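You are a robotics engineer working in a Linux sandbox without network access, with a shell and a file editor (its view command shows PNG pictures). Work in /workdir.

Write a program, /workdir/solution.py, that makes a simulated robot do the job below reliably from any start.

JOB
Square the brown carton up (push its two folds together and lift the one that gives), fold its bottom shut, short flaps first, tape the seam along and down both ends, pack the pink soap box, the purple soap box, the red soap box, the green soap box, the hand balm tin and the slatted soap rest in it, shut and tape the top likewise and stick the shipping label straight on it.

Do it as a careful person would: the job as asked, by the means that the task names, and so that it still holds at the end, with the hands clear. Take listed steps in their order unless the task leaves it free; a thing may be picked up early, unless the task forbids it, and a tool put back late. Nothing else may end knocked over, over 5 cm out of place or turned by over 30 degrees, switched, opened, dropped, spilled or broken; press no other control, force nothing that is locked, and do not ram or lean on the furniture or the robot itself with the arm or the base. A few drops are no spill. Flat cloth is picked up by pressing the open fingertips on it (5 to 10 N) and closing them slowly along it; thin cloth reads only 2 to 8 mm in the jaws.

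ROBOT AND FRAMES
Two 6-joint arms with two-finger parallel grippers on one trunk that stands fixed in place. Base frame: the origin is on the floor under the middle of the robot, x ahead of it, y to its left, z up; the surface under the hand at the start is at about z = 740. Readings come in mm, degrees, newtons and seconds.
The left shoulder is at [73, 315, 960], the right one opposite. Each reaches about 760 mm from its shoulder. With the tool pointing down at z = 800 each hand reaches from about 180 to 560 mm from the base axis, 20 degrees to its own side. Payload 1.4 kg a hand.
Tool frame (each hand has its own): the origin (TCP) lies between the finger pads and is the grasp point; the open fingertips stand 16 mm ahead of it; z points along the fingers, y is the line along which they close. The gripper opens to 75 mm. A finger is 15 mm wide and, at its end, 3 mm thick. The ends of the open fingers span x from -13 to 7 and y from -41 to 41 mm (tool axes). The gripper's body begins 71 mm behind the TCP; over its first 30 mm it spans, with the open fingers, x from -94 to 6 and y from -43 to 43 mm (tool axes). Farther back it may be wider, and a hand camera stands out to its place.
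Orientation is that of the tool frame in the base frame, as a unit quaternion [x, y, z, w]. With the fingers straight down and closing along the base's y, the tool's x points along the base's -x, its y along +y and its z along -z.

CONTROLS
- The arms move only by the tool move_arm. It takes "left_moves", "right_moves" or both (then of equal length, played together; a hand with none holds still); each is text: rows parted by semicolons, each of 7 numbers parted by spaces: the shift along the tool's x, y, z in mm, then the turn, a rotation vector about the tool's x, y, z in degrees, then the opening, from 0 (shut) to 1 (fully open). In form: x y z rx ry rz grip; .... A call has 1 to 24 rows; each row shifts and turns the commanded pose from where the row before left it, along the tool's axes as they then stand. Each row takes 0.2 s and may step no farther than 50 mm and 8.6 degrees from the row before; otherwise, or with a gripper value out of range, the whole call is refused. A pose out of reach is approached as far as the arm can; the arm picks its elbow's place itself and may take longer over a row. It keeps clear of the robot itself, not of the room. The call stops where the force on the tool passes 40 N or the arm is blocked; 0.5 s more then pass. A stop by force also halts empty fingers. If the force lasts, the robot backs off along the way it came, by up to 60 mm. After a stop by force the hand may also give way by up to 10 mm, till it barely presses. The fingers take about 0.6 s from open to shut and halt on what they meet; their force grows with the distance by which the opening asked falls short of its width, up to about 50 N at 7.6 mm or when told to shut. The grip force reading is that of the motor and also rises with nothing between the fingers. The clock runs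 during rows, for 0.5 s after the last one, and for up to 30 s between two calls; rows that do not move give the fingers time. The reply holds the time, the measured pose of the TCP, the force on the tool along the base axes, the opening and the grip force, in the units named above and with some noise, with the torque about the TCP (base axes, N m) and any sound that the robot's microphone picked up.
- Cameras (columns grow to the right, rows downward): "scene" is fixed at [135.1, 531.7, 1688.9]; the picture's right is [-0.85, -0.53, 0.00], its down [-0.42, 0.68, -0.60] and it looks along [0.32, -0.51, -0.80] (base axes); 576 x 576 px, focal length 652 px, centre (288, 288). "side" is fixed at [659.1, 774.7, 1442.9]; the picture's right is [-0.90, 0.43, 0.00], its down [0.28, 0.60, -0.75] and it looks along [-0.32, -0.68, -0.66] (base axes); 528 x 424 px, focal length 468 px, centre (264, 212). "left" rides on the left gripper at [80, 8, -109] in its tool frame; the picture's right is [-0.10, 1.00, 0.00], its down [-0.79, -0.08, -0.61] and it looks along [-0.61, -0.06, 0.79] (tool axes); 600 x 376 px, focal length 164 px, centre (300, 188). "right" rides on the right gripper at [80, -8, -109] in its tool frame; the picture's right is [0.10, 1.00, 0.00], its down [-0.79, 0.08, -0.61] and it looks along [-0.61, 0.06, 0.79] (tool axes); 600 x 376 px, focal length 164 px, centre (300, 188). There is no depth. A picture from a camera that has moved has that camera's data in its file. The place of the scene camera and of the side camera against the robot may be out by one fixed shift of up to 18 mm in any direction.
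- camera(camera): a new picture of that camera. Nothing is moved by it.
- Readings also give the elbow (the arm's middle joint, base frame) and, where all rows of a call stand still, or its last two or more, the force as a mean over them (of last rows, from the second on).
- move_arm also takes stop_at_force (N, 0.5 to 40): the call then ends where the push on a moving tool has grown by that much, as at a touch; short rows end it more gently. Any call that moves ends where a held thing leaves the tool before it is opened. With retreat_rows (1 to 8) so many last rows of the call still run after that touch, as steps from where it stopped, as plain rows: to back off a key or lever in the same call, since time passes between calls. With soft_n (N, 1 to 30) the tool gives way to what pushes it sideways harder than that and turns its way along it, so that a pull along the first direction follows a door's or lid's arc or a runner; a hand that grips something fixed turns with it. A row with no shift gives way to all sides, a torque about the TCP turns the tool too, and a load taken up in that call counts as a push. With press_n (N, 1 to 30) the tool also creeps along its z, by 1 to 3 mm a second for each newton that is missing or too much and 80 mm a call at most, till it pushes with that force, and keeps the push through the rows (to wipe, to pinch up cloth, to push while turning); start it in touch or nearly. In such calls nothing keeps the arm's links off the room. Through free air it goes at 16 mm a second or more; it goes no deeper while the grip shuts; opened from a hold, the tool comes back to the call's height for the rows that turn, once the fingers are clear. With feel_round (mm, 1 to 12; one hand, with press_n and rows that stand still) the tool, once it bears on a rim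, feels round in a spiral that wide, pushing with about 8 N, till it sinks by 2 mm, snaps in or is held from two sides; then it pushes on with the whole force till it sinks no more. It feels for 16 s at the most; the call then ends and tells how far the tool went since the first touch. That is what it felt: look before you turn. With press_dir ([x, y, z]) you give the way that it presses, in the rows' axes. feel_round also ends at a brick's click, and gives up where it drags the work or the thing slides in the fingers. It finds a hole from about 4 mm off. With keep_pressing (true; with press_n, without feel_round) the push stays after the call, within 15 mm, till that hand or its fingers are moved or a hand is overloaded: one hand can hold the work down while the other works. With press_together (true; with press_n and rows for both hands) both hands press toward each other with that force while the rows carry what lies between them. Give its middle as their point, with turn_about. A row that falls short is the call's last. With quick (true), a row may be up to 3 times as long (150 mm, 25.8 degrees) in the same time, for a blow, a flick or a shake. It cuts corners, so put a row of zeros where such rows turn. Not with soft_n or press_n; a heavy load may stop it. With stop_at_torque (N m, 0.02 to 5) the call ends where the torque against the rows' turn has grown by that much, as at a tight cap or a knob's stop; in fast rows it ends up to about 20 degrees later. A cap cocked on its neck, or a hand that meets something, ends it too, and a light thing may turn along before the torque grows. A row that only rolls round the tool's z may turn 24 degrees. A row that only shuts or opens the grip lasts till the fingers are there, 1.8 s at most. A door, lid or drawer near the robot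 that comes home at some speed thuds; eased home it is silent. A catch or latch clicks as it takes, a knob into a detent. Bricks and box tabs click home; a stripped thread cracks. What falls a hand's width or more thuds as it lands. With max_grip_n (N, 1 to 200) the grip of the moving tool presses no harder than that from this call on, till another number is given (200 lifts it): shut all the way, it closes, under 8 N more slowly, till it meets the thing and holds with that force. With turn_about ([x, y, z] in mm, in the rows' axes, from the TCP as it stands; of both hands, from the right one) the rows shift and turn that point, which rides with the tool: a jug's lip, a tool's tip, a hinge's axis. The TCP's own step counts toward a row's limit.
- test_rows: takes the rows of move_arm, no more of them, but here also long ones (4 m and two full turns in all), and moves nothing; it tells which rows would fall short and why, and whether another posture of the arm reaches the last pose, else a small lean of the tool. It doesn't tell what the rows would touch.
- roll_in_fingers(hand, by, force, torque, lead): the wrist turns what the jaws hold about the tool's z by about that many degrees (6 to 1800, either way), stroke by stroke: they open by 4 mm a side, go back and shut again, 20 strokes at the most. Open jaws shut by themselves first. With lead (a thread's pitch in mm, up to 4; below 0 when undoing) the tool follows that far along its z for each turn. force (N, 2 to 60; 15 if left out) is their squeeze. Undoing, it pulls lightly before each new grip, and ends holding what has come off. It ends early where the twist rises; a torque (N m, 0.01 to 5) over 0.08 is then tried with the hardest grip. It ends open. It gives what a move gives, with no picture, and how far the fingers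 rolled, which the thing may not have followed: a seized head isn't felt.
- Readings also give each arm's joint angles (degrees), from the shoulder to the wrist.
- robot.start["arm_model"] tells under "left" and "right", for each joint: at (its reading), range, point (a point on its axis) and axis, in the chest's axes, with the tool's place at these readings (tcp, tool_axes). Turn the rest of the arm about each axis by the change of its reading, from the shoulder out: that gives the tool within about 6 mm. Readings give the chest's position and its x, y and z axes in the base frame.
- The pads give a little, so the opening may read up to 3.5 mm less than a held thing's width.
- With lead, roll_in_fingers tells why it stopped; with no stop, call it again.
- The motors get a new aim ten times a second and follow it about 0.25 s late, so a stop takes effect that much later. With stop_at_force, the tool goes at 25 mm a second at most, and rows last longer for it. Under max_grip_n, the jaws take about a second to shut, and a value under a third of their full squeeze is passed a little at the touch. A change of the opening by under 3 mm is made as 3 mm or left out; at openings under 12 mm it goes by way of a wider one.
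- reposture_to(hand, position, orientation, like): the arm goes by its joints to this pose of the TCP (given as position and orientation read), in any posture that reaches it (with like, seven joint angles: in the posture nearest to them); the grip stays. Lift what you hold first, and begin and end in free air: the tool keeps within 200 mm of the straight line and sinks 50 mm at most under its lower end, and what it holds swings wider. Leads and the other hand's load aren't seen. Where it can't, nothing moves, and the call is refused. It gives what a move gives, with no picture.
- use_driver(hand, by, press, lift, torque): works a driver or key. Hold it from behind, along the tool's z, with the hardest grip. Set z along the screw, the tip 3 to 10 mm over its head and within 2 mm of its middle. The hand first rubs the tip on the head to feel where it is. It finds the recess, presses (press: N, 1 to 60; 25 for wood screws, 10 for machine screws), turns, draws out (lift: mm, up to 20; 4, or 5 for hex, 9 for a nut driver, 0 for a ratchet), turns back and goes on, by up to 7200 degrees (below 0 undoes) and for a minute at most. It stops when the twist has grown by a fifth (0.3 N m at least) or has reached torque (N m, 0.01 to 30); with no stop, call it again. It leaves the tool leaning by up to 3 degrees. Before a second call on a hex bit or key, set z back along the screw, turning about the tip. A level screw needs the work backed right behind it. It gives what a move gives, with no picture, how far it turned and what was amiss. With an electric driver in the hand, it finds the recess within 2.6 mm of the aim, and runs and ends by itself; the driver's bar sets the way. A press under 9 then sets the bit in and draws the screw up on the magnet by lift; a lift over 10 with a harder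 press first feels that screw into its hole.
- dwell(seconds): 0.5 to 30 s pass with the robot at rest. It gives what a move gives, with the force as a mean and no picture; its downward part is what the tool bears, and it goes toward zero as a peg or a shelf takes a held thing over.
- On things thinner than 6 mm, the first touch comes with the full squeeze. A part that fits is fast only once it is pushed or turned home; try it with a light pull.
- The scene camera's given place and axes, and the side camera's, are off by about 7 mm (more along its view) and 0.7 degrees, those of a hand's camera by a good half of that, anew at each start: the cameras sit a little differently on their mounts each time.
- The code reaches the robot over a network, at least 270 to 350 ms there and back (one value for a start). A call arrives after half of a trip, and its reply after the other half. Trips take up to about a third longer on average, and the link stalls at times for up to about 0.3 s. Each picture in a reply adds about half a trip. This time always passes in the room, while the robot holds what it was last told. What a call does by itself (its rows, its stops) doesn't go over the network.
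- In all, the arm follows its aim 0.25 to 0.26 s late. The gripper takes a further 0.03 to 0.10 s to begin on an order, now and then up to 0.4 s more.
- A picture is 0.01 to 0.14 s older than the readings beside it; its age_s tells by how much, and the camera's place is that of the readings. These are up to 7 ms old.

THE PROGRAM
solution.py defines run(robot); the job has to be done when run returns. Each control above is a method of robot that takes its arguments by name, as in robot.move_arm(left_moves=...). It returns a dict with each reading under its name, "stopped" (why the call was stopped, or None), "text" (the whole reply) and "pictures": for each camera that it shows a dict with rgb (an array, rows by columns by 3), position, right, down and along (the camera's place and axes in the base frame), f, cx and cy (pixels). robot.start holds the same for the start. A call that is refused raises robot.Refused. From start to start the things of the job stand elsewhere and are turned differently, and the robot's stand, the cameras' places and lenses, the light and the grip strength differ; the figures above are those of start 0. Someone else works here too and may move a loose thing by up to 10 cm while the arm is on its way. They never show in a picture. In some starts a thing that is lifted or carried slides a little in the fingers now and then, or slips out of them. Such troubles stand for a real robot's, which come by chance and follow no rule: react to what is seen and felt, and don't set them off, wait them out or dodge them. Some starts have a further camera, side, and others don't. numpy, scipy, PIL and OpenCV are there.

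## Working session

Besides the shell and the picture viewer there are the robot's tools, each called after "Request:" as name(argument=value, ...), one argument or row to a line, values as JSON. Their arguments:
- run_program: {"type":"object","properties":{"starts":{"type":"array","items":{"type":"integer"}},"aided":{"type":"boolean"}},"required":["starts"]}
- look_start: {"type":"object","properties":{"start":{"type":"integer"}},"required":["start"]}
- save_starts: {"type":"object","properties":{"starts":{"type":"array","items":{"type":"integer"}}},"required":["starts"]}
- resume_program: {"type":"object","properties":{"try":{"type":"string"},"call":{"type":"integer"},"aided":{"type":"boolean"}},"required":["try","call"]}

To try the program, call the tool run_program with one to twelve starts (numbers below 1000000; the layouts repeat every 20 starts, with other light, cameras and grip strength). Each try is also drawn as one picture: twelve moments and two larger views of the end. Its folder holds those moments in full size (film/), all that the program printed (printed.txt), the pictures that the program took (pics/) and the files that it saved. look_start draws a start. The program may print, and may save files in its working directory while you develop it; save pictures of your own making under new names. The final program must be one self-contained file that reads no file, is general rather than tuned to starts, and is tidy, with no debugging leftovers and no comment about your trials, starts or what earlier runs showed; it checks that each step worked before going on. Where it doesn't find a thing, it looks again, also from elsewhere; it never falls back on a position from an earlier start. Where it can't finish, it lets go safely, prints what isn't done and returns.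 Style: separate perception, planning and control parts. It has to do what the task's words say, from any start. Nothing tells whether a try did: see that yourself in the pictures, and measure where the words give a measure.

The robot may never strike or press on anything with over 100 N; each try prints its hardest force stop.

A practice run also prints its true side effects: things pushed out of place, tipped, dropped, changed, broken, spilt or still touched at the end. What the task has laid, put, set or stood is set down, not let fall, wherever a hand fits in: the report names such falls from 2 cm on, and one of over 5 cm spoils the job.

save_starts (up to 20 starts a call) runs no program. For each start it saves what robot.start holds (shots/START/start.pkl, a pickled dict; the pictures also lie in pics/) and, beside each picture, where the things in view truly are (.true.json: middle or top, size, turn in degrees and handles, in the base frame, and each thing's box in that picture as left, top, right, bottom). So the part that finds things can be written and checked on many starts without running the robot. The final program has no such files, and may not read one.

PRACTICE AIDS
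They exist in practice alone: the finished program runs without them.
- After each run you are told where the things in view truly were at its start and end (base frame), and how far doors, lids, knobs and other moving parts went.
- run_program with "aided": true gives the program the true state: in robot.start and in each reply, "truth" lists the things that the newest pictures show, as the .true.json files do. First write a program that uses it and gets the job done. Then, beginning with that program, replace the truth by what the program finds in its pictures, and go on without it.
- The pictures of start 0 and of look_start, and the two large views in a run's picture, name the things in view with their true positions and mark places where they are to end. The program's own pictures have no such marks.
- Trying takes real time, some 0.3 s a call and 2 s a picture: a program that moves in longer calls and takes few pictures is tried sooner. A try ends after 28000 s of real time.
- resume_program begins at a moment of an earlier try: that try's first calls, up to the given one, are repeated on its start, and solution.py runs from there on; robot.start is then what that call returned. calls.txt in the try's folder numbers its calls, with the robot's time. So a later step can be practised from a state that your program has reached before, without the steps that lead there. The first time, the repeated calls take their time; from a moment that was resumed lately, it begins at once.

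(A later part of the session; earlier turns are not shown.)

```bash
cd /workdir; cat src/k_steps.py src/m_run.py
```

```text
def take_gun(cell, hold):
    arms, cell.sought = cell.arms, "gun"
    near = (cell.room.poses["gun"] @ hold).shifted(50 * Z)
    cell.travel("right", near.shifted(60 * Z), 65)
    cell.confirm("gun", cell.finder("gun"), ["right"])
    gun = cell.room.poses["gun"]
    lower_fingers(arms, "right", gun @ hold, 45)
    cell.pinch("right", "gun's handle", HANDLE_WIDTH - 4.5, HANDLE_WIDTH + 2)
    hold = Pose(gun.inv().apply(arms.pose("right").p) * (1, 0, 1), hold.R)
    cell.hold("right", "gun", hold)
    arms.go("right", [with_gun(gun.shifted(up * Z), hold) for up in (0, 30, 110)], step=22)


def lower_fingers(arms, hand, grasp, height):
    """Lowers open fingers round a thing, making up for what the soft arm misses just above it."""
    arms.go(hand, grasp.shifted(height * Z), step=20)
    aim = grasp.shifted(grasp.p + height * Z - arms.pose(hand).p)
    arms.go(hand, [aim.shifted(height * Z), aim], stop_at_force=10)
    if arms.pose(hand).p[2] > grasp.p[2] + 7:
        raise Trouble("the fingers came down on something")


def bring_gun(cell, gun):
    cell.travel("right", gun @ cell.holds["right"][1])


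def lay_gun(cell, gun):
    arms, (_, hold) = cell.arms, cell.holds["right"]
    bring_gun(cell, gun.shifted(110 * Z))
    arms.go("right", with_gun(gun.shifted(15 * Z), hold), step=25)
    arms.go("right", [with_gun(gun, hold), gun @ hold], step=7)
    cell.release("right", 65, gun)
    arms.go("right", (gun @ hold).shifted(110 * Z))
    cell.confirm("gun", cell.finder("gun"), ["right"])


def fetch_gun(cell):
    """Lays the gun crosswise on its board, where the hand can take it head down."""
    place, ease = cell.plan.regrasp_place()
    log("   regrasp at", fp(place), f"{ease:.2f}")  #DEV
    take_gun(cell, CARRY_HOLD)
    lay_gun(cell, place)


def return_gun(cell):
    if apart(cell.room.poses["gun"], cell.gun_home) > 25:
        take_gun(cell, CARRY_HOLD)
        lay_gun(cell, cell.gun_home)


TAIL = 43.0  # how far the tape goes down each end


class Roller:
    """Leads the gun's roller over the carton, and steers it back whenever it has left the seam.
    A point of its way is (y, height over the top, tilt, push along the seam, push upward)."""

    def __init__(self, cell):
        self.cell, self.aside, self.higher = cell, 0.0, 0.0

    def run(self, *way, step=8.0):
        """Gives the y and the height that the roller has got to."""
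        arms, carton, (_, hold) = self.cell.arms, self.cell.carton, self.cell.holds["right"]
        arms.go("right", [with_gun(gun_on(carton, y, height + self.higher, tilt, self.aside), hold,
                                   carton.place.R @ (0, ahead, up)) for y, height, tilt, ahead, up in way], step=step, turn=4)
        astray, y, height = (carton.place.inv() @ arms.pose("right") @ hold.inv()).apply(ROLLER)
        self.aside = float(np.clip(self.aside - 0.7 * astray, -15, 15))
        log_gun(self.cell, np.array(way[-1]))  #DEV
        return y, height - carton.top

    def hover(self, y, height):
        self.higher += height - self.run((y, height, 0, 0, 0), step=20)[1]

    def urge(self, point, nudge, arrived):
        """Runs to the point, and on by nudges (y, height) till the roller, which trails far behind, has arrived."""
        for count in range(5):
            if arrived(*self.run(vec(*point) + count * vec(*nudge, 0, 0, 0))):
                return
        raise Trouble("the roller is stuck")


def hold_flaps_shut(cell):
    carton = cell.carton
    cell.travel("left", astride_seam(carton, 90), 72)
    cell.arms.go("left", [astride_seam(carton, *press) for press in ((50, 0), (25, 10), (0, 18))], step=10)
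    cell.arms.go("left", astride_seam(carton, 0, 24), 35)
    log("   holds at", carton.place.inv().apply(cell.arms.pose("left")(7, 0, FINGERTIP)) - carton.top * Z); truth(cell, "shut")  #DEV


def start_tape(arms, roller):
    """Presses the tape's end on the wall and rolls upward, till the tape is heard coming off the roll."""
    for push in (6.5, 8.5, 10.5):
        roller.hover(-150, -TAIL)
        roller.run((-150, -TAIL, 0, 0, 0), (-129, -TAIL, 0, 0, 0), (-129, -TAIL, 0, push, 0))
        arms.heard.clear()
        roller.run((-129, -23, 0, push - 0.5, 2), (-129, -15, 0, 5, 2), step=6)
        if arms.heard[-1:] == ["rip"]:
            return
        roller.run((-150, -15, 0, 0, 0))
    raise Trouble("the tape doesn't stick")


def tape_over_top(cell, roller):
    """Round the first edge and along the seam. The left hand makes way once the tape holds the flaps."""
    arms, carton = cell.arms, cell.carton
    roller.run((-129, -3, 0, 2.5, 2), (-128, 8, 0, 1.2, 2))
    roller.urge((-125, 18, 0, 1, 2), (0, 6), lambda y, height: height > 13)
    roller.urge((-104, 15, 0, 1.5, -3), (8, 1), lambda y, height: y > -108)
    roller.run((-90, 14, 0, 1.5, -8), (-65, 14, 1, 1.5, -8), step=10)
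    roller.urge((-34, 14, 3, 1.5, -8), (8, 0), lambda y, height: y > -45)
    arms.go("left", [astride_seam(carton, 0), astride_seam(carton, 30)], step=15)
    arms.go("left", beside_seam(carton, 30), 0)
    arms.go("left", [beside_seam(carton, 0), beside_seam(carton, 0, 22)], step=10)
    for y, tilt in ((5, 17), (45, 30), (90, 42)):
        roller.run((y, 14, tilt, 1.5, -8), step=12)


def tape_down_end(arms, roller):
    """Round the last edge and down the wall, with the gun tilted so far that its blade stays clear."""
    roller.higher = 0.0
    roller.urge((122, 13, 43, 1.5, -3), (7, 0), lambda y, height: y > 127 or height < 3)
    _, height = roller.run((126, -6, 45, 0, -2), (118, -18, 49, -3, -2))
    if height > -5:
        raise Trouble("the roller is stuck")
    roller.higher = max(0.0, -21 - height)
    unrolled = len(arms.heard)
    roller.urge((115, -TAIL, 50, -5, -1.5), (0, -4), lambda y, height: height < 4 - TAIL)
    if "snap" in arms.heard or "rip" not in arms.heard[unrolled:]:
        raise Trouble("the tape didn't go on in one strip")


def cut_tape(arms, roller):
    """Tips the gun back till its blade meets the wall, and takes it away."""
    for tilt, push in ((36, 4), (29, 5), (22, 6)):
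        if "snap" not in arms.heard:
            roller.run((115, -TAIL - 2, tilt, -push, 0))
    roller.run((150, -TAIL, 25, 0, 0), step=25)


def sight_gun(cell):
    """Holds the gun up at the start of the seam, and sees with the other hand how it sits in the fingers."""
    arms, (_, hold) = cell.arms, cell.holds["right"]
    for _ in range(2):
        gun = gun_on(cell.carton, -160, 50, 0)
        bring_gun(cell, gun)
        cell.travel("left", cell.plan.look_pose("left", gun(170, 0, 0), 290, 15, cell.balls("right"),
                                                80 - cell.carton.place.yaw, 75), 0)
        (view,) = cell.confirm("carton", cell.note_standing, ["left"])
        seen, sure = find_held_gun(view, arms.pose("right") @ hold.inv(), hold.p, cell.carton)
        log_gun(cell, f"seen {cell.carton.place.shifted(Z * cell.carton.top).inv().apply(seen.apply(ROLLER))} sure {sure:.2f}")  #DEV
        if sure < 0.25:
            raise Trouble("the gun can't be made out in the fingers")
        hold = seen.inv() @ arms.pose("right")
        cell.hold("right", "gun", hold)
        if apart(seen, gun) < 30:
            return


def run_tape(cell):
    arms, roller = cell.arms, Roller(cell)
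    take_gun(cell, TAPING_HOLD)
    sight_gun(cell)
    hold_flaps_shut(cell)
    start_tape(arms, roller)
    arms.heard.clear()
    tape_over_top(cell, roller)
    tape_down_end(arms, roller)
    cut_tape(arms, roller)
    cell.carton.taped = True
    arms.go("left", [beside_seam(cell.carton, 0), beside_seam(cell.carton, 45)], step=25)
    cell.set_standing(cell.carton.at(flaps=SHUT))
    cell.park("left")
    lay_gun(cell, cell.room.poses["gun"])


def tape_seam(cell):
    """Runs one strip of tape up one end, along the seam and down the other end, while the left hand holds the flaps."""
    if not cell.carton.taped:
        run_tape(cell)
    views = cell.look_at_carton()
    log("   tape", np.round(tape_contrast(views, cell.carton) * 100))  #DEV
    if min(cell.carton.flaps[:2]) < 72 or tape_contrast(views, cell.carton).min() < 0.15:
        cell.carton.taped = False
        raise Trouble("the tape doesn't cover the seam")


def roll_over(cell, turned):
    """Clamps the carton between two fingertips and rolls it a quarter turn, so that it stands like turned."""
    def clamp(axes, gap=0.0, force=0.0, **pace):
        cell.arms.move({hand: [clamping(hand, axis, gap, force) for axis in axes] for hand in HANDS}, **pace)

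    turned = turned.at(cell.plan.turning_place(cell.carton, turned))
    log("   turning place", fp(turned.place))  #DEV
    for hand in HANDS:
        cell.travel(hand, clamping(hand, quarter_turn(cell.carton, turned)[0].shifted(40 * Z), 50), 0)
    cell.confirm("carton", cell.note_standing, HANDS)
    way = quarter_turn(cell.carton, turned)
    unturned = cell.carton.at(turned.place @ Pose(Y * (70 - cell.carton.hangs_from[0])))
    cell.carton_may_be = [turned, unturned]
    clamp(way[:1], gap=20)
    for force in (0, 8):
        clamp(way[:1], force=force, step=10)
    log("   clamped", *[way[0].inv().apply(cell.arms.tip(hand)) for hand in HANDS]); truth(cell, "clamped")  #DEV
    clamp(way[1:-1], force=8, step=11)
    log("   turned", *[way[-1].inv().apply(cell.arms.tip(hand)) for hand in HANDS]); truth(cell, "turned")  #DEV
    clamp(way[-1:], force=8, step=6)
    for gap in (3, 25):
        clamp(way[-1:], gap, step=10)
    clamp([way[-1].shifted(40 * Z)], 50)
    cell.set_standing(turned)
    cell.look_at_carton(unturned)
    if type(cell.carton) is not type(turned):
        raise Trouble("the carton didn't roll over")


def turn_on_end(cell):
    if cell.carton.on_flaps:
        roll_over(cell, CartonOnEnd(Pose()))


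def turn_top_up(cell):
    if isinstance(cell.carton, CartonOnEnd):
        roll_over(cell, Carton(Pose(), on_flaps=False))


def move_to_fold(cell):
    goal = cell.plan.folding_place(cell.carton)
    log("   folding place", fp(goal))  #DEV
    carry(cell, goal)
    let_go_of_flap(cell, "left", near_flap_pinch(cell.carton, 0))
    cell.look_at_carton()


def find_goods(cell):
    board = cell.room.poses["goods board"]
    cell.park("right")
    views = [cell.look(board(x, 0, BOARD), ["left"], 250, 75)[0] for x in (-70, 70)]
    cell.room.remove("goods")
    for name in GOODS:
        cell.room.poses[name] = board.shifted(BOARD * Z)
        if not cell.finder(name)(views, 160):
            cell.look_for_thing(name)


def pick_up(cell, name, hold, grasp):
    """Takes one of the goods by a grasp that leads to hold, both given in its own frame."""
    arms, poses, cell.sought = cell.arms, cell.room.poses, name
    width = GOODS[name][2 if on_edge(poses[name]) else 1]
    height = cell.plan.sight_height(poses[name] @ grasp, poses[name].p)
    cell.travel("left", (poses[name] @ grasp).shifted(max(height, 70) * Z), ITEM_OPENING)
    arms.go("left", (poses[name] @ grasp).shifted(height * Z), step=20)
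    cell.confirm(name, cell.finder(name), ["left"])
    lower_fingers(arms, "left", poses[name] @ grasp, 34)
    cell.pinch("left", name, width - 5, width + 7, force=10)
    cell.hold("left", name, hold)
    arms.go("left", (poses[name] @ grasp).shifted(60 * Z), step=20)


def put_down(cell, way, place):
    """Brings what the left hand holds down along way to place, and goes back up empty."""
    arms, (name, _) = cell.arms, cell.holds["left"]
    arms.go("left", way[1:-1], step=25)
    arms.go("left", way[-1], step=6)
    if cell.has_lost("left"):
        raise Trouble(f"the {name} slipped away")
    cell.release("left", cell.gripped["left"] + 12, place)
    arms.go("left", way[-2::-1], step=30)


def set_aside(cell):
    """Lays what the left hand holds flat on a free place, from where it can be taken as packing needs."""
    name, hold = cell.holds["left"]
    if on_edge(cell.room.poses[name]):
        place, way = cell.plan.tipping_place(name, hold)
        cell.travel("left", way[0])
        put_down(cell, way, place)
        cell.look_for_thing(name)
    else:
        place = cell.plan.relay_place(name, hold)
        way = [(place @ hold).shifted(up * Z) for up in (70, 12, 0)]
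        cell.travel("left", way[0])
        put_down(cell, way, place)


def take_for_packing(cell, name):
    """Picks one of the goods up. If it can't be taken as packing needs, it is first set down elsewhere."""
    for enough in (0.25, 0, -0.2):
        hold, grasp, ease = cell.plan.pick(name)
        log("   pick", name, f"{ease:.2f}")  #DEV
        if ease > enough and not on_edge(cell.room.poses[name]):
            return pick_up(cell, name, hold, grasp)
        hold, grasp, ease = cell.plan.pick(name, (-10, 0, 10, 20, PACKING_LEAN), (0, -9, 9, -18, 18), (0, -22, 22))
        if ease < -0.7:
            break
        pick_up(cell, name, hold, grasp)
        set_aside(cell)
    raise Trouble(f"the {name} is out of reach")


def pack(cell, name):
    """Sets one of the goods on the lower of two stacks in the carton, which the other hand's camera watches."""
    def way():
        return [in_carton(cell.carton, name, end, floor, above) for above in (*np.linspace(212 - floor, 12, 6), 1)]

    room = cell.room
    if not cell.carton.holds(room.poses[name].p):
        make_room(cell, packing_moves, move_to_fold)
        cell.travel("right", cell.plan.look_pose("right", cell.carton.place(0, 0, 80), 400, 35, cell.balls("left"), 80), 0)
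        floor, end = min((cell.plan.stack_height(cell.carton, end, name), end) for end in (-1, 1))
        take_for_packing(cell, name)
        cell.travel("left", way()[0])
        cell.confirm("carton", cell.note_standing, HANDS)
        put_down(cell, way(), cell.carton.place @ upright((-3, end * STACK_AT, floor), 90))
        if not cell.finder(name)([cell.view("left")], 30):
            cell.look_for_thing(name)
        if not cell.carton.holds(room.poses[name].p):
            raise Trouble(f"the {name} isn't in the carton")
    cell.carton.contents[name] = cell.carton.place.inv() @ room.poses[name]


def packing(name):
    def step(cell):
        pack(cell, name)

    step.__name__ = "pack the " + name
    return step


def turn_to_label(cell):
    """Pushes the shut carton round, till the right hand can bring the label in along its seam."""
    arms, carton = cell.arms, cell.carton
    (yaw, *_), ease = cell.plan.labelling(carton)
    log("   label plan", yaw, _, f"{ease:.2f}")  #DEV
    for hand in HANDS:
        cell.travel(hand, beside_wall(carton, hand, 14, carton.top + 50), 0)
    cell.confirm("carton", cell.note_standing, HANDS)
    turned = [carton.at(upright(carton.place.p, part)) for part in np.linspace(carton.place.yaw, yaw, 7)]
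    cell.carton_may_be = turned[3::3]
    arms.move({hand: beside_wall(carton, hand, 14, carton.top - 25) for hand in HANDS}, step=20)
    arms.move({hand: [beside_wall(each, hand, -4, carton.top - 25) for each in turned] for hand in HANDS}, step=12)
    arms.move({hand: [beside_wall(turned[-1], hand, 14, carton.top + up) for up in (-25, 40)] for hand in HANDS}, step=20)
    cell.set_standing(turned[-1])
    cell.look_at_carton()


def peel_label(cell, tilt, skew):
    arms = cell.arms
    cell.look_for_thing("feeder")
    label = cell.room.poses["feeder"]
    cell.travel("right", label_pinch(label, tilt, skew, -30), 30)
    arms.approach("right", label_pinch(label, tilt, skew, -10), label_pinch(label, tilt, skew), step=10)
    cell.pinch("right", "label", -1, 2.5)
    cell.hold("right", "label", label_pinch(Pose(), tilt, skew))
    log_label(cell, "pinched", label)  #DEV
    arms.go("right", [label_pinch(label.shifted(up * Z), tilt, skew, depth) for up, depth in ((10, 3), (30, -27))], step=7)
    arms.go("right", label_pinch(label.shifted(90 * Z), tilt, skew, -47), step=20)


def lay_label(cell, side):
    """Brings the label over the carton, presses its far half on with the left fingers, and lets go of the near one."""
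    arms, (_, hold) = cell.arms, cell.holds["right"]
    spot = label_spot(cell.carton, side)
    cell.travel("right", spot.shifted(80 * Z) @ hold)
    cell.travel("left", on_label(spot, 85, 0, 110), 0)
    cell.confirm("carton", cell.note_standing, HANDS)
    spot = label_spot(cell.carton, side)
    arms.go("right", [spot.shifted(up * Z) @ hold for up in (40, 7)], step=10)
    log_label(cell, "down", spot)  #DEV
    arms.go("left", on_label(spot, 35, 0, 50))
    arms.go("left", [on_label(spot, 35, 0, 0), on_label(spot, 35, 0, 0, 8)], step=10)
    cell.release("right", 14, spot)
    holding_pose = arms.aim("right")
    arms.go("right", [holding_pose.shifted(spot.R @ away) for away in ((-15, 0, 3), (-40, 0, 10))], step=6)
    arms.go("right", holding_pose.shifted(spot.R @ (-90, 0, 50)), step=20)
    arms.go("left", [on_label(spot, 35, 0, 0), on_label(spot, 35, 0, 20)], step=15)


def press_label(cell):
    arms, spot = cell.arms, cell.room.poses["label"]
    for x in (0, -40):
        arms.go("left", [on_label(spot, x, 0, *press) for press in ((20, 0), (0, 0), (0, 8), (0, 0), (20, 0))], step=15)
    arms.go("left", on_label(spot, -40, 0, 70))
    log_label(cell, "end", spot)  #DEV


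def stick_label(cell):
    if "label" not in cell.room.solids:
        if not cell.holds["right"] and cell.plan.labelling(cell.carton, [cell.carton.place.yaw])[1] < -0.2:
            turn_to_label(cell)
        (_, side, tilt, skew), _ = cell.plan.labelling(cell.carton, [cell.carton.place.yaw])
        if not cell.holds["right"]:
            peel_label(cell, tilt, skew)
        lay_label(cell, side)
        press_label(cell)
    views = cell.look_at_carton()
    cell.park(*HANDS)
    if not cell.finder("label")(views, NEARBY) and not cell.finder("label")(views, 135):
        cell.room.remove("label")
        raise Trouble("the label isn't on the carton")
    if abs(wrap(cell.room.poses["label"].yaw - cell.carton.place.yaw, 90)) > 5:
        print("The label isn't straight.")


# --------------------------------------------------------------------------------------
# Control: getting over troubles, and the job as a whole
# --------------------------------------------------------------------------------------
STEPS = [survey, square_up, stand_up, overbend_short_flaps, fold_over_short_flaps, turn_to_tape, fold_long_flaps,
         fetch_gun, tape_seam, turn_on_end, turn_top_up, move_to_fold, find_goods, *map(packing, GOODS),
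         hold_and_fold_over, turn_to_tape, fold_long_flaps, tape_seam, return_gun, turn_to_label, stick_label]
TRIES = 5


def back_off(cell, hand):
    """Opens an empty hand, or one on the carton, and draws it back."""
    arms = cell.arms
    if apart(arms.pose(hand), parked(hand)) > 20 and cell.room.obstacles().gap(arms.balls(hand)) < 45:
        arms.grip(hand, max(arms.width(hand), 25))
        with contextlib.suppress(Trouble):
            arms.go(hand, (arms.pose(hand) @ Pose(-65 * Z)).shifted(25 * Z), step=20)


def note_loss(cell, hand):
    """Expects what has slipped out of a hand to lie under the last stretch of its way."""
    name, hold = cell.holds[hand]
    taken, lost = cell.room.poses[name], cell.arms.pose(hand) @ hold.inv()
    print(f"The {name} slipped out of the fingers.")
    cell.release(hand, 30, taken.shifted((lost.p - taken.p) * (0.6, 0.6, 0)))
    if name == "label":
        cell.room.remove(name)


def free_hands(cell):
    """Takes the hands away from the work, and sets down what they hold, save the label.
    The gun goes first, while the left hand may still hold the carton against the pull of the tape."""
    for hand in [hand for hand in HANDS if cell.has_lost(hand)]:
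        note_loss(cell, hand)
    if cell.holds["right"] and cell.holds["right"][0] == "gun":
        lay_gun(cell, cell.room.poses["gun"])
    for hand in HANDS:
        if not cell.holds[hand]:
            back_off(cell, hand)
    if cell.holds["left"]:
        cell.arms.go("left", cell.arms.pose("left").shifted(40 * Z), step=20)
        set_aside(cell)
    cell.park(*HANDS)


def clear_up(cell):
    """Leaves the bench in order when the job can't be finished."""
    free_hands(cell)
    if cell.holds["right"]:
        back = cell.room.poses["feeder"].shifted(5 * Z) @ cell.holds["right"][1]
        cell.travel("right", back.shifted(70 * Z))
        cell.arms.go("right", back, step=10)
        cell.release("right", 20, cell.room.poses["feeder"])
        cell.arms.go("right", back @ Pose(-60 * Z), step=10)
    if cell.gun_home:
        return_gun(cell)
    cell.park("right")


def find_carton_anew(cell):
    """Finds the carton in whatever state a failed step has left it."""
    def note(views, span):
        guesses = cell.carton.variants() if cell.carton else []
        return cell.note_carton(views, span, guesses + cell.carton_may_be, (FLAT_SHEAR, 20, 40, 65, 88) if cell.shear else ())

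    cell.look_for("carton", cell.room.poses["carton"](0, 0, 80), note, distance=380)


def do(cell, step):
    """Does a step. Where it goes wrong, frees the hands, finds the things anew and tries again."""
    cell.carton_may_be, cell.sought = [], None
    for attempt in range(TRIES):
        try:
            if attempt:
                free_hands(cell)
                if cell.sought:
                    cell.look_for_thing(cell.sought)
                if step is not survey:
                    find_carton_anew(cell)
            step(cell)
            return True
        except Exception as trouble:
            print(f"{title(step)}: {trouble}")
            log_trouble(cell, trouble)  #DEV
    return False


def title(step):
    return step.__name__.replace("_", " ")


def run(robot):
    cell = Cell(robot)
    for number, step in enumerate(STEPS):
        if not do(cell, step):
                clear_up(cell)
            print("Not done:", ", ".join(map(title, STEPS[number:])))
            return
    print("The carton is packed, taped and labelled.")
```

```bash
cd /workdir; cat src/h_arms.py src/i_cell.py src/e_find.py
```

```text
# --------------------------------------------------------------------------------------
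# Control: the arms
# --------------------------------------------------------------------------------------
class Trouble(Exception):
    """A step didn't work."""


class Arms:
    """Moves the hands through true poses in the base frame and keeps their readings."""

    def __init__(self, robot):
        self.robot = robot
        self.reading = robot.start
        self.heard = []
        self.told = {hand: self.read_pose(hand) for hand in HANDS}
        self.opening = {hand: min(self.width(hand), FULL_OPENING) for hand in HANDS}
        self.model = {hand: Arm(hand, self.told[hand].inv() @ camera_pose(robot.start["pictures"][hand]))
                      for hand in HANDS}

    def read_pose(self, hand):
        turn = Rotation.from_quat(self.reading[hand + "_orientation"])
        return Pose(self.reading[hand + "_position"], turn.as_matrix())

    def pose(self, hand):
        return self.model[hand].true(self.read_pose(hand))

    def aim(self, hand):
        return self.model[hand].true(self.told[hand])

    def tip(self, hand):
        return self.pose(hand)(0, 0, FINGERTIP)

    def force(self, hand):
        return vec(*self.reading[hand + "_ft_force"])

    def width(self, hand):
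        return self.reading[hand + "_gripper_width"]

    def balls(self, hand):
        return arm_balls(hand, self.pose(hand), self.width(hand))

    def move(self, ways, openings=None, step=40.0, turn=8.0, **options):
        """Leads each hand through its pose or list of poses, in time with the other.
        False if it ended early at a touch that the options asked for."""
        ways = {hand: [self.model[hand].to_read(pose) for pose in ([way] if isinstance(way, Pose) else way)]
                for hand, way in ways.items()}
        self.opening.update(openings or {})
        rows = {hand: [] for hand in ways}
        last = dict(self.told)
        for goals in zip(*ways.values()):
            legs = [(hand, last[hand], goal) for hand, goal in zip(ways, goals)]
            count = max(max(np.linalg.norm(b.p - a.p) / step, np.linalg.norm(rotvec(a.R.T @ b.R)) / turn)
                        for _, a, b in legs)
            count = max(1, math.ceil(count - 1e-6))
            for hand, a, b in legs:
                rows[hand] += [a.toward(b, (i + 1) / count) for i in range(count)]
                last[hand] = b
        for first in range(0, len(next(iter(rows.values()))), 24):
            moves = {hand + "_moves": self._rows(hand, rows[hand][first:first + 24]) for hand in ways}
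            self._take(self.robot.move_arm(**moves, **options))
            if self.reading["stopped"]:
                if "stop_at_force" in options:
                    self.resync(*ways)
                    return False
                self.resync(*HANDS)
                raise Trouble(f"a move ended early ({self.reading['stopped']})")
            for hand in ways:
                if f"{hand} hand out of reach" in self.reading["text"]:
                    meant = self.told[hand]
                    self.resync(hand)
                    if apart(meant, self.told[hand]) > 35:
                        raise Trouble(f"the {hand} hand can't reach that far")
        return True

    def go(self, hand, way, opening=None, **options):
        return self.move({hand: way}, None if opening is None else {hand: opening}, **options)

    def approach(self, hand, near, goal, **options):
        """Goes to goal by way of near, making up for as much as the soft arm misses near by."""
        self.go(hand, near, **options)
        self.go(hand, goal.shifted(near.p - self.pose(hand).p), **options)

    def grip(self, hand, opening, **options):
        self.opening[hand] = opening
        self._take(self.robot.move_arm(**{hand + "_moves": self._rows(hand, [self.told[hand]])}, **options))
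        return self.width(hand)

    def dwell(self, seconds):
        self._take(self.robot.dwell(seconds=seconds))

    def resync(self, *hands):
        """Takes where the hands are for what they were told: true after a stop and in free air."""
        for hand in hands:
            self.told[hand] = self.read_pose(hand)

    def take_for_aim(self, hand, pose):
        self.told[hand] = self.model[hand].to_read(pose)

    def picture(self, hand):
        return self.robot.camera(camera=hand)["pictures"][hand]

    def _take(self, reading):
        self.reading = reading
        for line in reading["text"].splitlines():
            if line.startswith("heard:"):
                self.heard += [sound.strip() for sound in line[6:].split(",")]

    def _rows(self, hand, poses):
        rows = []
        for pose in poses:
            leg = self.told[hand].inv() @ pose
            numbers = (*leg.p, *rotvec(leg.R), self.opening[hand] / FULL_OPENING)
            rows.append(" ".join(f"{number:.4f}" for number in numbers))
            self.told[hand] = pose
        return ";".join(rows)


# --------------------------------------------------------------------------------------
# Control: moving and looking
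# --------------------------------------------------------------------------------------
SURE, SURE_IF_EXPECTED = 0.55, 0.42


class Cell:
    """The robot at its bench, with what it knows of the things there."""

    def __init__(self, robot):
        self.arms, self.room = Arms(robot), Room()
        self.plan = Planner(self.arms.model, self.room)
        self.grey = dict.fromkeys(HANDS)
        self.carton = self.gun_home = None
        self.shear = None  # how far the carton is open, as long as it may be lying
        self.carton_may_be = []  # other attitudes that the present step may leave the carton in
        self.sought = None  # the loose thing that a hand last went for
        self.holds = dict.fromkeys(HANDS)  # for each hand: the thing's name, and the tool's pose in its frame
        self.gripped = dict.fromkeys(HANDS, 0.0)  # and how wide the thing was in the fingers

    def load(self, hand):
        """Balls in the tool frame that cover what a hand holds."""
        if not self.holds[hand]:
            return ()
        name, hold = self.holds[hand]
        return placed(hold.inv(), load_balls(name))

    def balls(self, hand):
        return np.vstack([self.arms.balls(hand), placed(self.arms.pose(hand), self.load(hand))])

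    def travel(self, hand, goal, opening=None):
        """Takes a hand to goal through free air."""
        arms, held = self.arms, self.load(hand)
        name, hold = self.holds[hand] or (None, None)

        def aim(pose):
            return with_gun(pose @ hold.inv(), hold) if name == "gun" else pose

        way, short = route(arms.model[hand], arms.pose(hand), goal, max(arms.width(hand), opening or 0),
                           self.room.obstacles(), self.balls(other(hand)), held)
        if short: log(f"   route {hand} short {short:.0f}")  #DEV
        if short > 20:
            raise Trouble(f"no free way for the {hand} hand")
        pace = {"step": 32, "turn": 6.5} if len(held) else {"step": 48, "turn": 8.5}
        arms.go(hand, [aim(pose) for pose in way], opening, **pace)
        if apart(arms.pose(hand), goal, 100) > 14:
            log(f"   astray {hand} {apart(arms.pose(hand), goal, 100):.0f}")  #DEV
            arms.take_for_aim(hand, aim(arms.pose(hand)))
            arms.go(hand, aim(goal))

    def park(self, *hands):
        for hand in hands:
            if apart(self.arms.pose(hand), parked(hand)) > 20:
                self.travel(hand, parked(hand))

    def view(self, hand):
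        arms = self.arms
        in_the_way = np.vstack([arms.balls(other(hand)), placed(arms.pose(hand), self.load(hand))])
        view = View(arms.picture(hand), arms.model[hand], arms.width(hand), in_the_way, self.grey[hand])
        self.grey[hand] = view.grey
        keep_view(view)  #DEV
        return view

    def look(self, target, hands=HANDS, distance=340.0, elevation=50.0, bearing=45.0):
        for hand in hands:
            self.travel(hand, self.plan.look_pose(hand, target, distance, elevation, self.balls(other(hand)), bearing), 0)
        return [self.view(hand) for hand in hands]

    def look_for(self, what, target, finder, hands=HANDS, distance=340.0, elevation=50.0):
        """Looks till finder(views, span) is sure: first near the target, then farther round and from elsewhere."""
        for span, farther, higher, bearing in ((NEARBY, 0, 0, 45), (135, 30, 20, 20), (180, 70, -10, 70)):
            views = self.look(target, hands, distance + farther, elevation + higher, bearing)
            if finder(views, span) or finder(views, span + 90):
                return views
        raise Trouble(f"the {what} can't be found")

    def confirm(self, name, finder, hands):
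        """Looks from where the hands are whether a thing still stands where it was seen."""
        before, views = self.room.poses[name], [self.view(hand) for hand in hands]
        if not (finder(views, NEARBY) or finder(views, 135)) or apart(self.room.poses[name], before) > 18:
            raise Trouble(f"the {name} has been moved")
        return views

    def touch(self, hand, beyond):
        """Moves toward beyond till the hand touches something. Gives its pose there."""
        self.arms.go(hand, beyond, stop_at_force=4)
        return self.arms.pose(hand)

    def pinch(self, hand, what, least, most, force=200):
        width = self.arms.grip(hand, 0, max_grip_n=force)
        if not least <= width <= most:
            raise Trouble(f"the {what} isn't in the fingers")
        return width

    def finder(self, name, strayed=False):
        """The finder for a thing of fixed shape."""
        def note(views, span):
            guess = self.room.poses[name]
            if name in GOODS:
                pose, sure = (find_strayed if strayed else find_item)(views, self.room, name, guess, span)
            else:
                pose, _, sure = find(views, SHAPES[name], guess, span, range(-span // 3, span // 3 + 1, 5),
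                                     self.room.without("table", name))
            log(f"   {name} {fp(pose)} z{pose.p[2]-TABLE:.0f} up{pose.R[2,2]:.0f} sure {sure:.2f}", true_error(name, pose))  #DEV
            found = sure >= (SURE_IF_EXPECTED if apart(pose, guess) < 8 and not strayed else SURE)
            if found:
                self.room.put(name, pose)
            return found

        return note

    def look_for_thing(self, name):
        hand = "left" if name in GOODS else "right"
        self.park(other(hand))
        self.look_for(name, self.room.poses[name].p, self.finder(name, strayed=True), [hand], 230, 65)

    def hold(self, hand, name, hold):
        self.holds[hand], self.gripped[hand] = (name, hold), self.arms.width(hand)
        self.room.remove(name)

    def has_lost(self, hand):
        """Whether what a hand held has slipped out of it."""
        told = f"({hand} hand): the held thing left the tool" in (self.arms.reading["stopped"] or "")
        return bool(self.holds[hand]) and (told or self.arms.width(hand) < self.gripped[hand] - 6)

    def release(self, hand, opening, place):
        """Opens the fingers on what they hold, which then lies at place."""
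        name, _ = self.holds[hand]
        self.arms.grip(hand, opening)
        self.holds[hand] = None
        self.room.put(name, place)

    def note_carton(self, views, span, standing=(), shears=()):
        """Keeps what fits best: one of the standing cartons, or the lying one opened to about one of the angles."""
        others, found = self.room.without("table", "carton"), []
        for guess in standing:
            carton, sure = find_standing(views, guess, span, others)
            log(f"   standing {type(guess).__name__[6:]} {fp(carton.place)} flaps {np.round(carton.flaps)} sh {carton.shear:.1f} sure {sure:.2f}")  #DEV
            found.append((sure, functools.partial(self.set_standing, carton)))
        if shears:
            place, shear, sure = find_lying(views, self.room.poses["carton"], shears, span, others)
            log(f"   lying {fp(place)} shear {shear:.0f} sure {sure:.2f}")  #DEV
            found.append((sure, functools.partial(self.set_lying, place, shear)))
        sure, keep = max(found, key=lambda result: result[0])
        if sure >= SURE:
            keep()
        truth(self, None)  #DEV
        return sure >= SURE

    def note_lying(self, views, span):
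        return self.note_carton(views, span, shears=(self.shear,))

    def set_lying(self, place, shear):
        self.carton, self.shear = None, shear
        self.room.put("carton", place, lying_carton(place, shear))

    def note_standing(self, views, span):
        return self.note_carton(views, span, [self.carton])

    def set_standing(self, carton):
        self.carton = carton
        self.room.put("carton", carton.place, carton.solids())
        for name, place in carton.contents.items():
            self.room.put(name, carton.place @ place)

    def look_at_carton(self, *or_else):
        """Looks at the standing carton, which is as it was last set, or else like one of the others."""
        finder = functools.partial(self.note_carton, standing=[self.carton, *or_else])
        return self.look_for("carton", self.carton.place(0, 0, self.carton.middle + 30), finder)

    def look_at_flaps(self):
        self.look_at_carton()
        return self.carton.flaps# --------------------------------------------------------------------------------------
# Perception: finding the things and the arms' errors
# --------------------------------------------------------------------------------------
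FINE, PULL_IN = (5, 3, 2, 2), (10, 6, 4, 3, 2, 2)  # pixels searched for an edge, round by round
NEARBY, PLAIN = 45, 0.78


def calibrate(arms, views, poses, others, reaches):
    """Fits the arms' errors and the things' places to all views at once, and sets the views right."""
    count = len(Arm.SPREAD)

    def unpack(numbers):
        fitted = {hand: Arm(hand, arms[hand].given_mount, numbers[i * count:(i + 1) * count])
                  for i, hand in enumerate(HANDS)}
        return fitted, dict(zip(poses, map(nudged, poses.values(), numbers[2 * count:].reshape(-1, 3))))

    def model(numbers):
        fitted, places = unpack(numbers)
        return ([fitted[view.hand].at(view.joints) @ fitted[view.hand].mount for view in views],
                [solid for name, place in places.items() for solid in SHAPES[name](place)])

    spread = np.r_[Arm.SPREAD, Arm.SPREAD, np.tile((40, 40, 8), len(poses))]
    start = np.r_[arms["left"].errors, arms["right"].errors, np.zeros(3 * len(poses))]
    fit = Fit(views, model, 0 * spread, spread, others, reaches, start)
    arms, poses = unpack(fit.numbers)
    for view in views:
        view.set_arm(arms[view.hand])
    return arms, poses, fit


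def settle(views, shape, guess, others, reaches=FINE, more=(), more_spread=()):
    """Fits shape(pose, *more numbers) to the views from a near guess. Gives the pose and the fit."""
    cameras = [view.camera for view in views]
    fit = Fit(views, lambda numbers: (cameras, shape(nudged(guess, numbers), *numbers[3:])),
              (0, 0, 0, *more), (25, 25, 12, *more_spread), others, reaches)
    return nudged(guess, fit.numbers), fit


def nearest_views(views, point, count):
    def cost(view):
        seen = view.depth(point) > 50 and view.shows(view.project(point)[None])[0]
        ray = point - view.camera.p
        return np.linalg.norm(ray) ** 2 / max(-ray[2], 1) + (0 if seen else 1e4)

    return sorted(views, key=cost)[:count]


def find(views, shape, guess, span, turns, others, step=4.0, reaches=FINE, more=((),), more_spread=(), taken=()):
    """Fits shape(pose, *more numbers) at the guess and, unless it plainly lies there, at the best place of a search.
    Gives the pose, the further numbers, and how well the outline agrees (0 to 1)."""
    def fitted(start, numbers):
        pose, fit = settle(views, shape, start, others, reaches, numbers, more_spread)
        return pose, fit.numbers[3:], fit.share

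    found = [fitted(guess, more[0])] if span <= NEARBY else []
    if not found or found[0][2] < PLAIN:
        searched = [(*search(views, lambda pose: shape(pose, *numbers), guess, span, list(turns), step, taken), numbers)
                    for numbers in more]
        start, contrast, numbers = max(searched, key=lambda result: result[1])
        pose, numbers, share = fitted(start, numbers)
        found.append((pose, numbers, min(share, 2.5 * contrast)))
    return max(found, key=lambda result: result[2])


def find_sheets(views, others):
    """The sheets of paper that lean at the back of the bench, as one slab for each strip of the table."""
    xs, slabs = np.arange(480, 800, 4.0), []
    for middle in range(-420, 421, 70):
        spots = np.array([(x, middle + y, TABLE) for x in xs for y in (-24, -8, 8, 24)])
        shades = []
        for view in views:
            pixels = view.project(spots)
            seen = view.shows(pixels) & (view.depth(spots) > 50)
            for near in (0 * X, -25 * X, 25 * Y, -25 * Y):
                seen &= Solids(others).hits(view.camera.p, spots + near - view.camera.p).min(axis=0) > 1
            shades.append(np.ma.array(view.colours(pixels[:, None])[:, 0, 2], mask=~seen).reshape(len(xs), -1))
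        shades = np.ma.hstack(shades)
        rises = shades[4:] - shades[:-4]
        rise = np.ma.median(rises, axis=1).filled(0) * (rises.count(axis=1) >= 10)
        if rise.max() > 0.12:
            foot = xs[np.argmax(rise > max(0.12, 0.5 * rise.max())) + 2]
            slabs.append(Solid(Pose((foot, middle, TABLE), rot(Y, SHEET_LEAN)) @ Pose((50, 0, 160)), (100, 180, 320)))
    return slabs


def find_thing(views, room, name, guess, span, turns, step=4.0):
    """Finds a thing of known shape, puts it into the room, and tells how sure that is (0 to 1)."""
    pose, _, sure = find(nearest_views(views, guess.p, 4), SHAPES[name], guess, span, turns,
                         room.without("table", name), step)
    room.put(name, pose)
    return sure


def find_item(views, room, name, guess, span):
    """One of the goods in the attitude of guess, on whatever bears it where it is found, and how sure that is."""
    def round_about(start, span):
        turns = [0] if "tin" in name and not on_edge(guess) else range(-min(span // 2, 90), min(span // 2, 90) + 1, 6)
        spot, _, sure = find(views, lambda spot: SHAPES[name](spot @ attitude), start, span, turns, others, taken=taken)
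        return spot, sure

    start, _ = footing(name, guess)
    attitude, others = start.inv() @ guess, room.without("table", name)
    taken = [solid for each in GOODS if each != name for solid in room.solids.get(each, ())]
    spot, sure = round_about(start, span)
    if sure < PLAIN and span == NEARBY:
        spot, sure = max((spot, sure), round_about(start, 120), key=lambda result: result[1])
    floor = room.floor_under(spot.p, name)
    if abs(floor - spot.p[2]) > 4:
        ray = spot.p - views[0].camera.p
        spot, sure = round_about(spot.shifted(ray * (floor - spot.p[2]) / ray[2]), 24)
    if "rest" in name:
        slat_off = [round_about(spot @ Pose(side * SLAT_PITCH * X), 0) for side in (-1, 1)]
        spot, sure = max((spot, sure), *slat_off, key=lambda result: result[1])
    return spot @ attitude, sure


def find_strayed(views, room, name, guess, span):
    """One of the goods that may have fallen, however it has come to rest, and how sure that is."""
    spot, _ = footing(name, guess)
    found = [find_item(views, room, name, spot @ attitude, span + 135) for attitude in attitudes(name)]
    return max(found, key=lambda result: result[1] - 0.1 * on_edge(result[0]))


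def map_bench(views, arms, room):
    """Finds the arms' errors and the things on the bench. Tells how sure the least sure finding is."""
    others = room.without("table")
    guess = search(views[:1], lying_carton, upright((370, 50, TABLE), 0), 160, range(-20, 21, 4), 8)[0]
    fitted, poses, _ = calibrate(arms, views[:1], {"carton": guess}, others, (24, 16, 10, 6))
    fitted, poses, fit = calibrate(fitted, views, poses, others, (24, 16, 10, 6, 4, 3, 2))
    arms.update(fitted)
    room.put("carton", poses["carton"])
    sure = [fit.share,
            find_thing(views, room, "feeder", upright((470, -440, TABLE + BOARD + FEEDER_HEIGHT), 0), 200, range(-24, 25, 6), 6)]
    beside = upright((*room.poses["feeder"].p[:2], TABLE), room.poses["feeder"].yaw)
    sure += [find_thing(views, room, "gun", beside @ Pose((-120, 130, BOARD + GUN_HALF)), 130, range(-18, 19, 3)),
             find_thing(views, room, "tool board", beside @ Pose((-35, 62, 0)), 60, range(-6, 7, 3)),
             find_thing(views, room, "goods board", upright((420, 350, TABLE), 0), 190, range(-90, 90, 3), 6)]
    room.solids["goods"] = resting((315, 155, SOAP[2]), None)(room.poses["goods board"].shifted(Z * BOARD))
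    room.solids["sheets"] = find_sheets(views, room.without("table"))
    room.solids["wall"] = wall_solids(room.poses["tool board"])
    return sure


def find_held_gun(view, gun, grip, carton):
    """Where the gun that hangs from the fingers at grip truly is against the carton, and how sure that is."""
    def slid(numbers):
        return gun @ Pose(numbers[:3]).turned(from_rotvec(numbers[3:]), grip)

    fits = [Fit([view], lambda numbers: ([view.camera], hanging_gun_solids(slid(numbers)) + carton.solids()), np.zeros(6),
                (8, 3, 5, 1, 6, 1), [], PULL_IN, vec(0, 0, 0, 0, sag, 0), play=4) for sag in (0, -8, 8, 16)]
    on_gun = [fit.agrees[fit.marks[0][2] < 4].sum() / max(15, (fit.marks[0][2] < 4).sum()) if fit.marks else 0 for fit in fits]
    return slid(fits[np.argmax(on_gun)].numbers), max(on_gun)


def tape_contrast(views, carton):
    """For spots along the seam: by how much more its colour is saturated there than on the flaps beside it."""
    spots = carton.place.apply([[(x, y, carton.top) for x in (-9, 9, -52, 52)] for y in range(-96, 97, 16)])
    contrasts = []
    for view in views:
        pixels = view.project(spots)
        saturation = np.where(view.shows(pixels), view.colours(pixels)[..., 1], np.nan)
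        contrasts.append(saturation[:, :2].mean(axis=1) - saturation[:, 2:].mean(axis=1))
    return np.nan_to_num(np.fmax.reduce(contrasts), nan=1.0)


def find_lying(views, guess, shears, span, others):
    """The carton on a long wall, opened to about one of these angles: its place, its angle, and how sure that is."""
    place, (shear,), sure = find(views, lying_carton, guess, span, range(-span // 5, span // 5 + 1, 4), others, 5,
                                 PULL_IN, [(shear,) for shear in shears], (8,))
    return place, shear, sure


def find_standing(views, expected, span, others):
    """The standing carton with its upper flaps and its walls as they are, and how sure that is."""
    place, (shear, *flaps), sure = find(views, lambda place, shear, *flaps: expected.at(place, flaps, shear).solids(),
                                        expected.place, span, range(-span // 3, span // 3 + 1, 5), others, 5, PULL_IN,
                                        [(expected.shear, *expected.flaps)], (3, 10, 10, 10, 10))
    return expected.at(place, flaps, shear), sure
```

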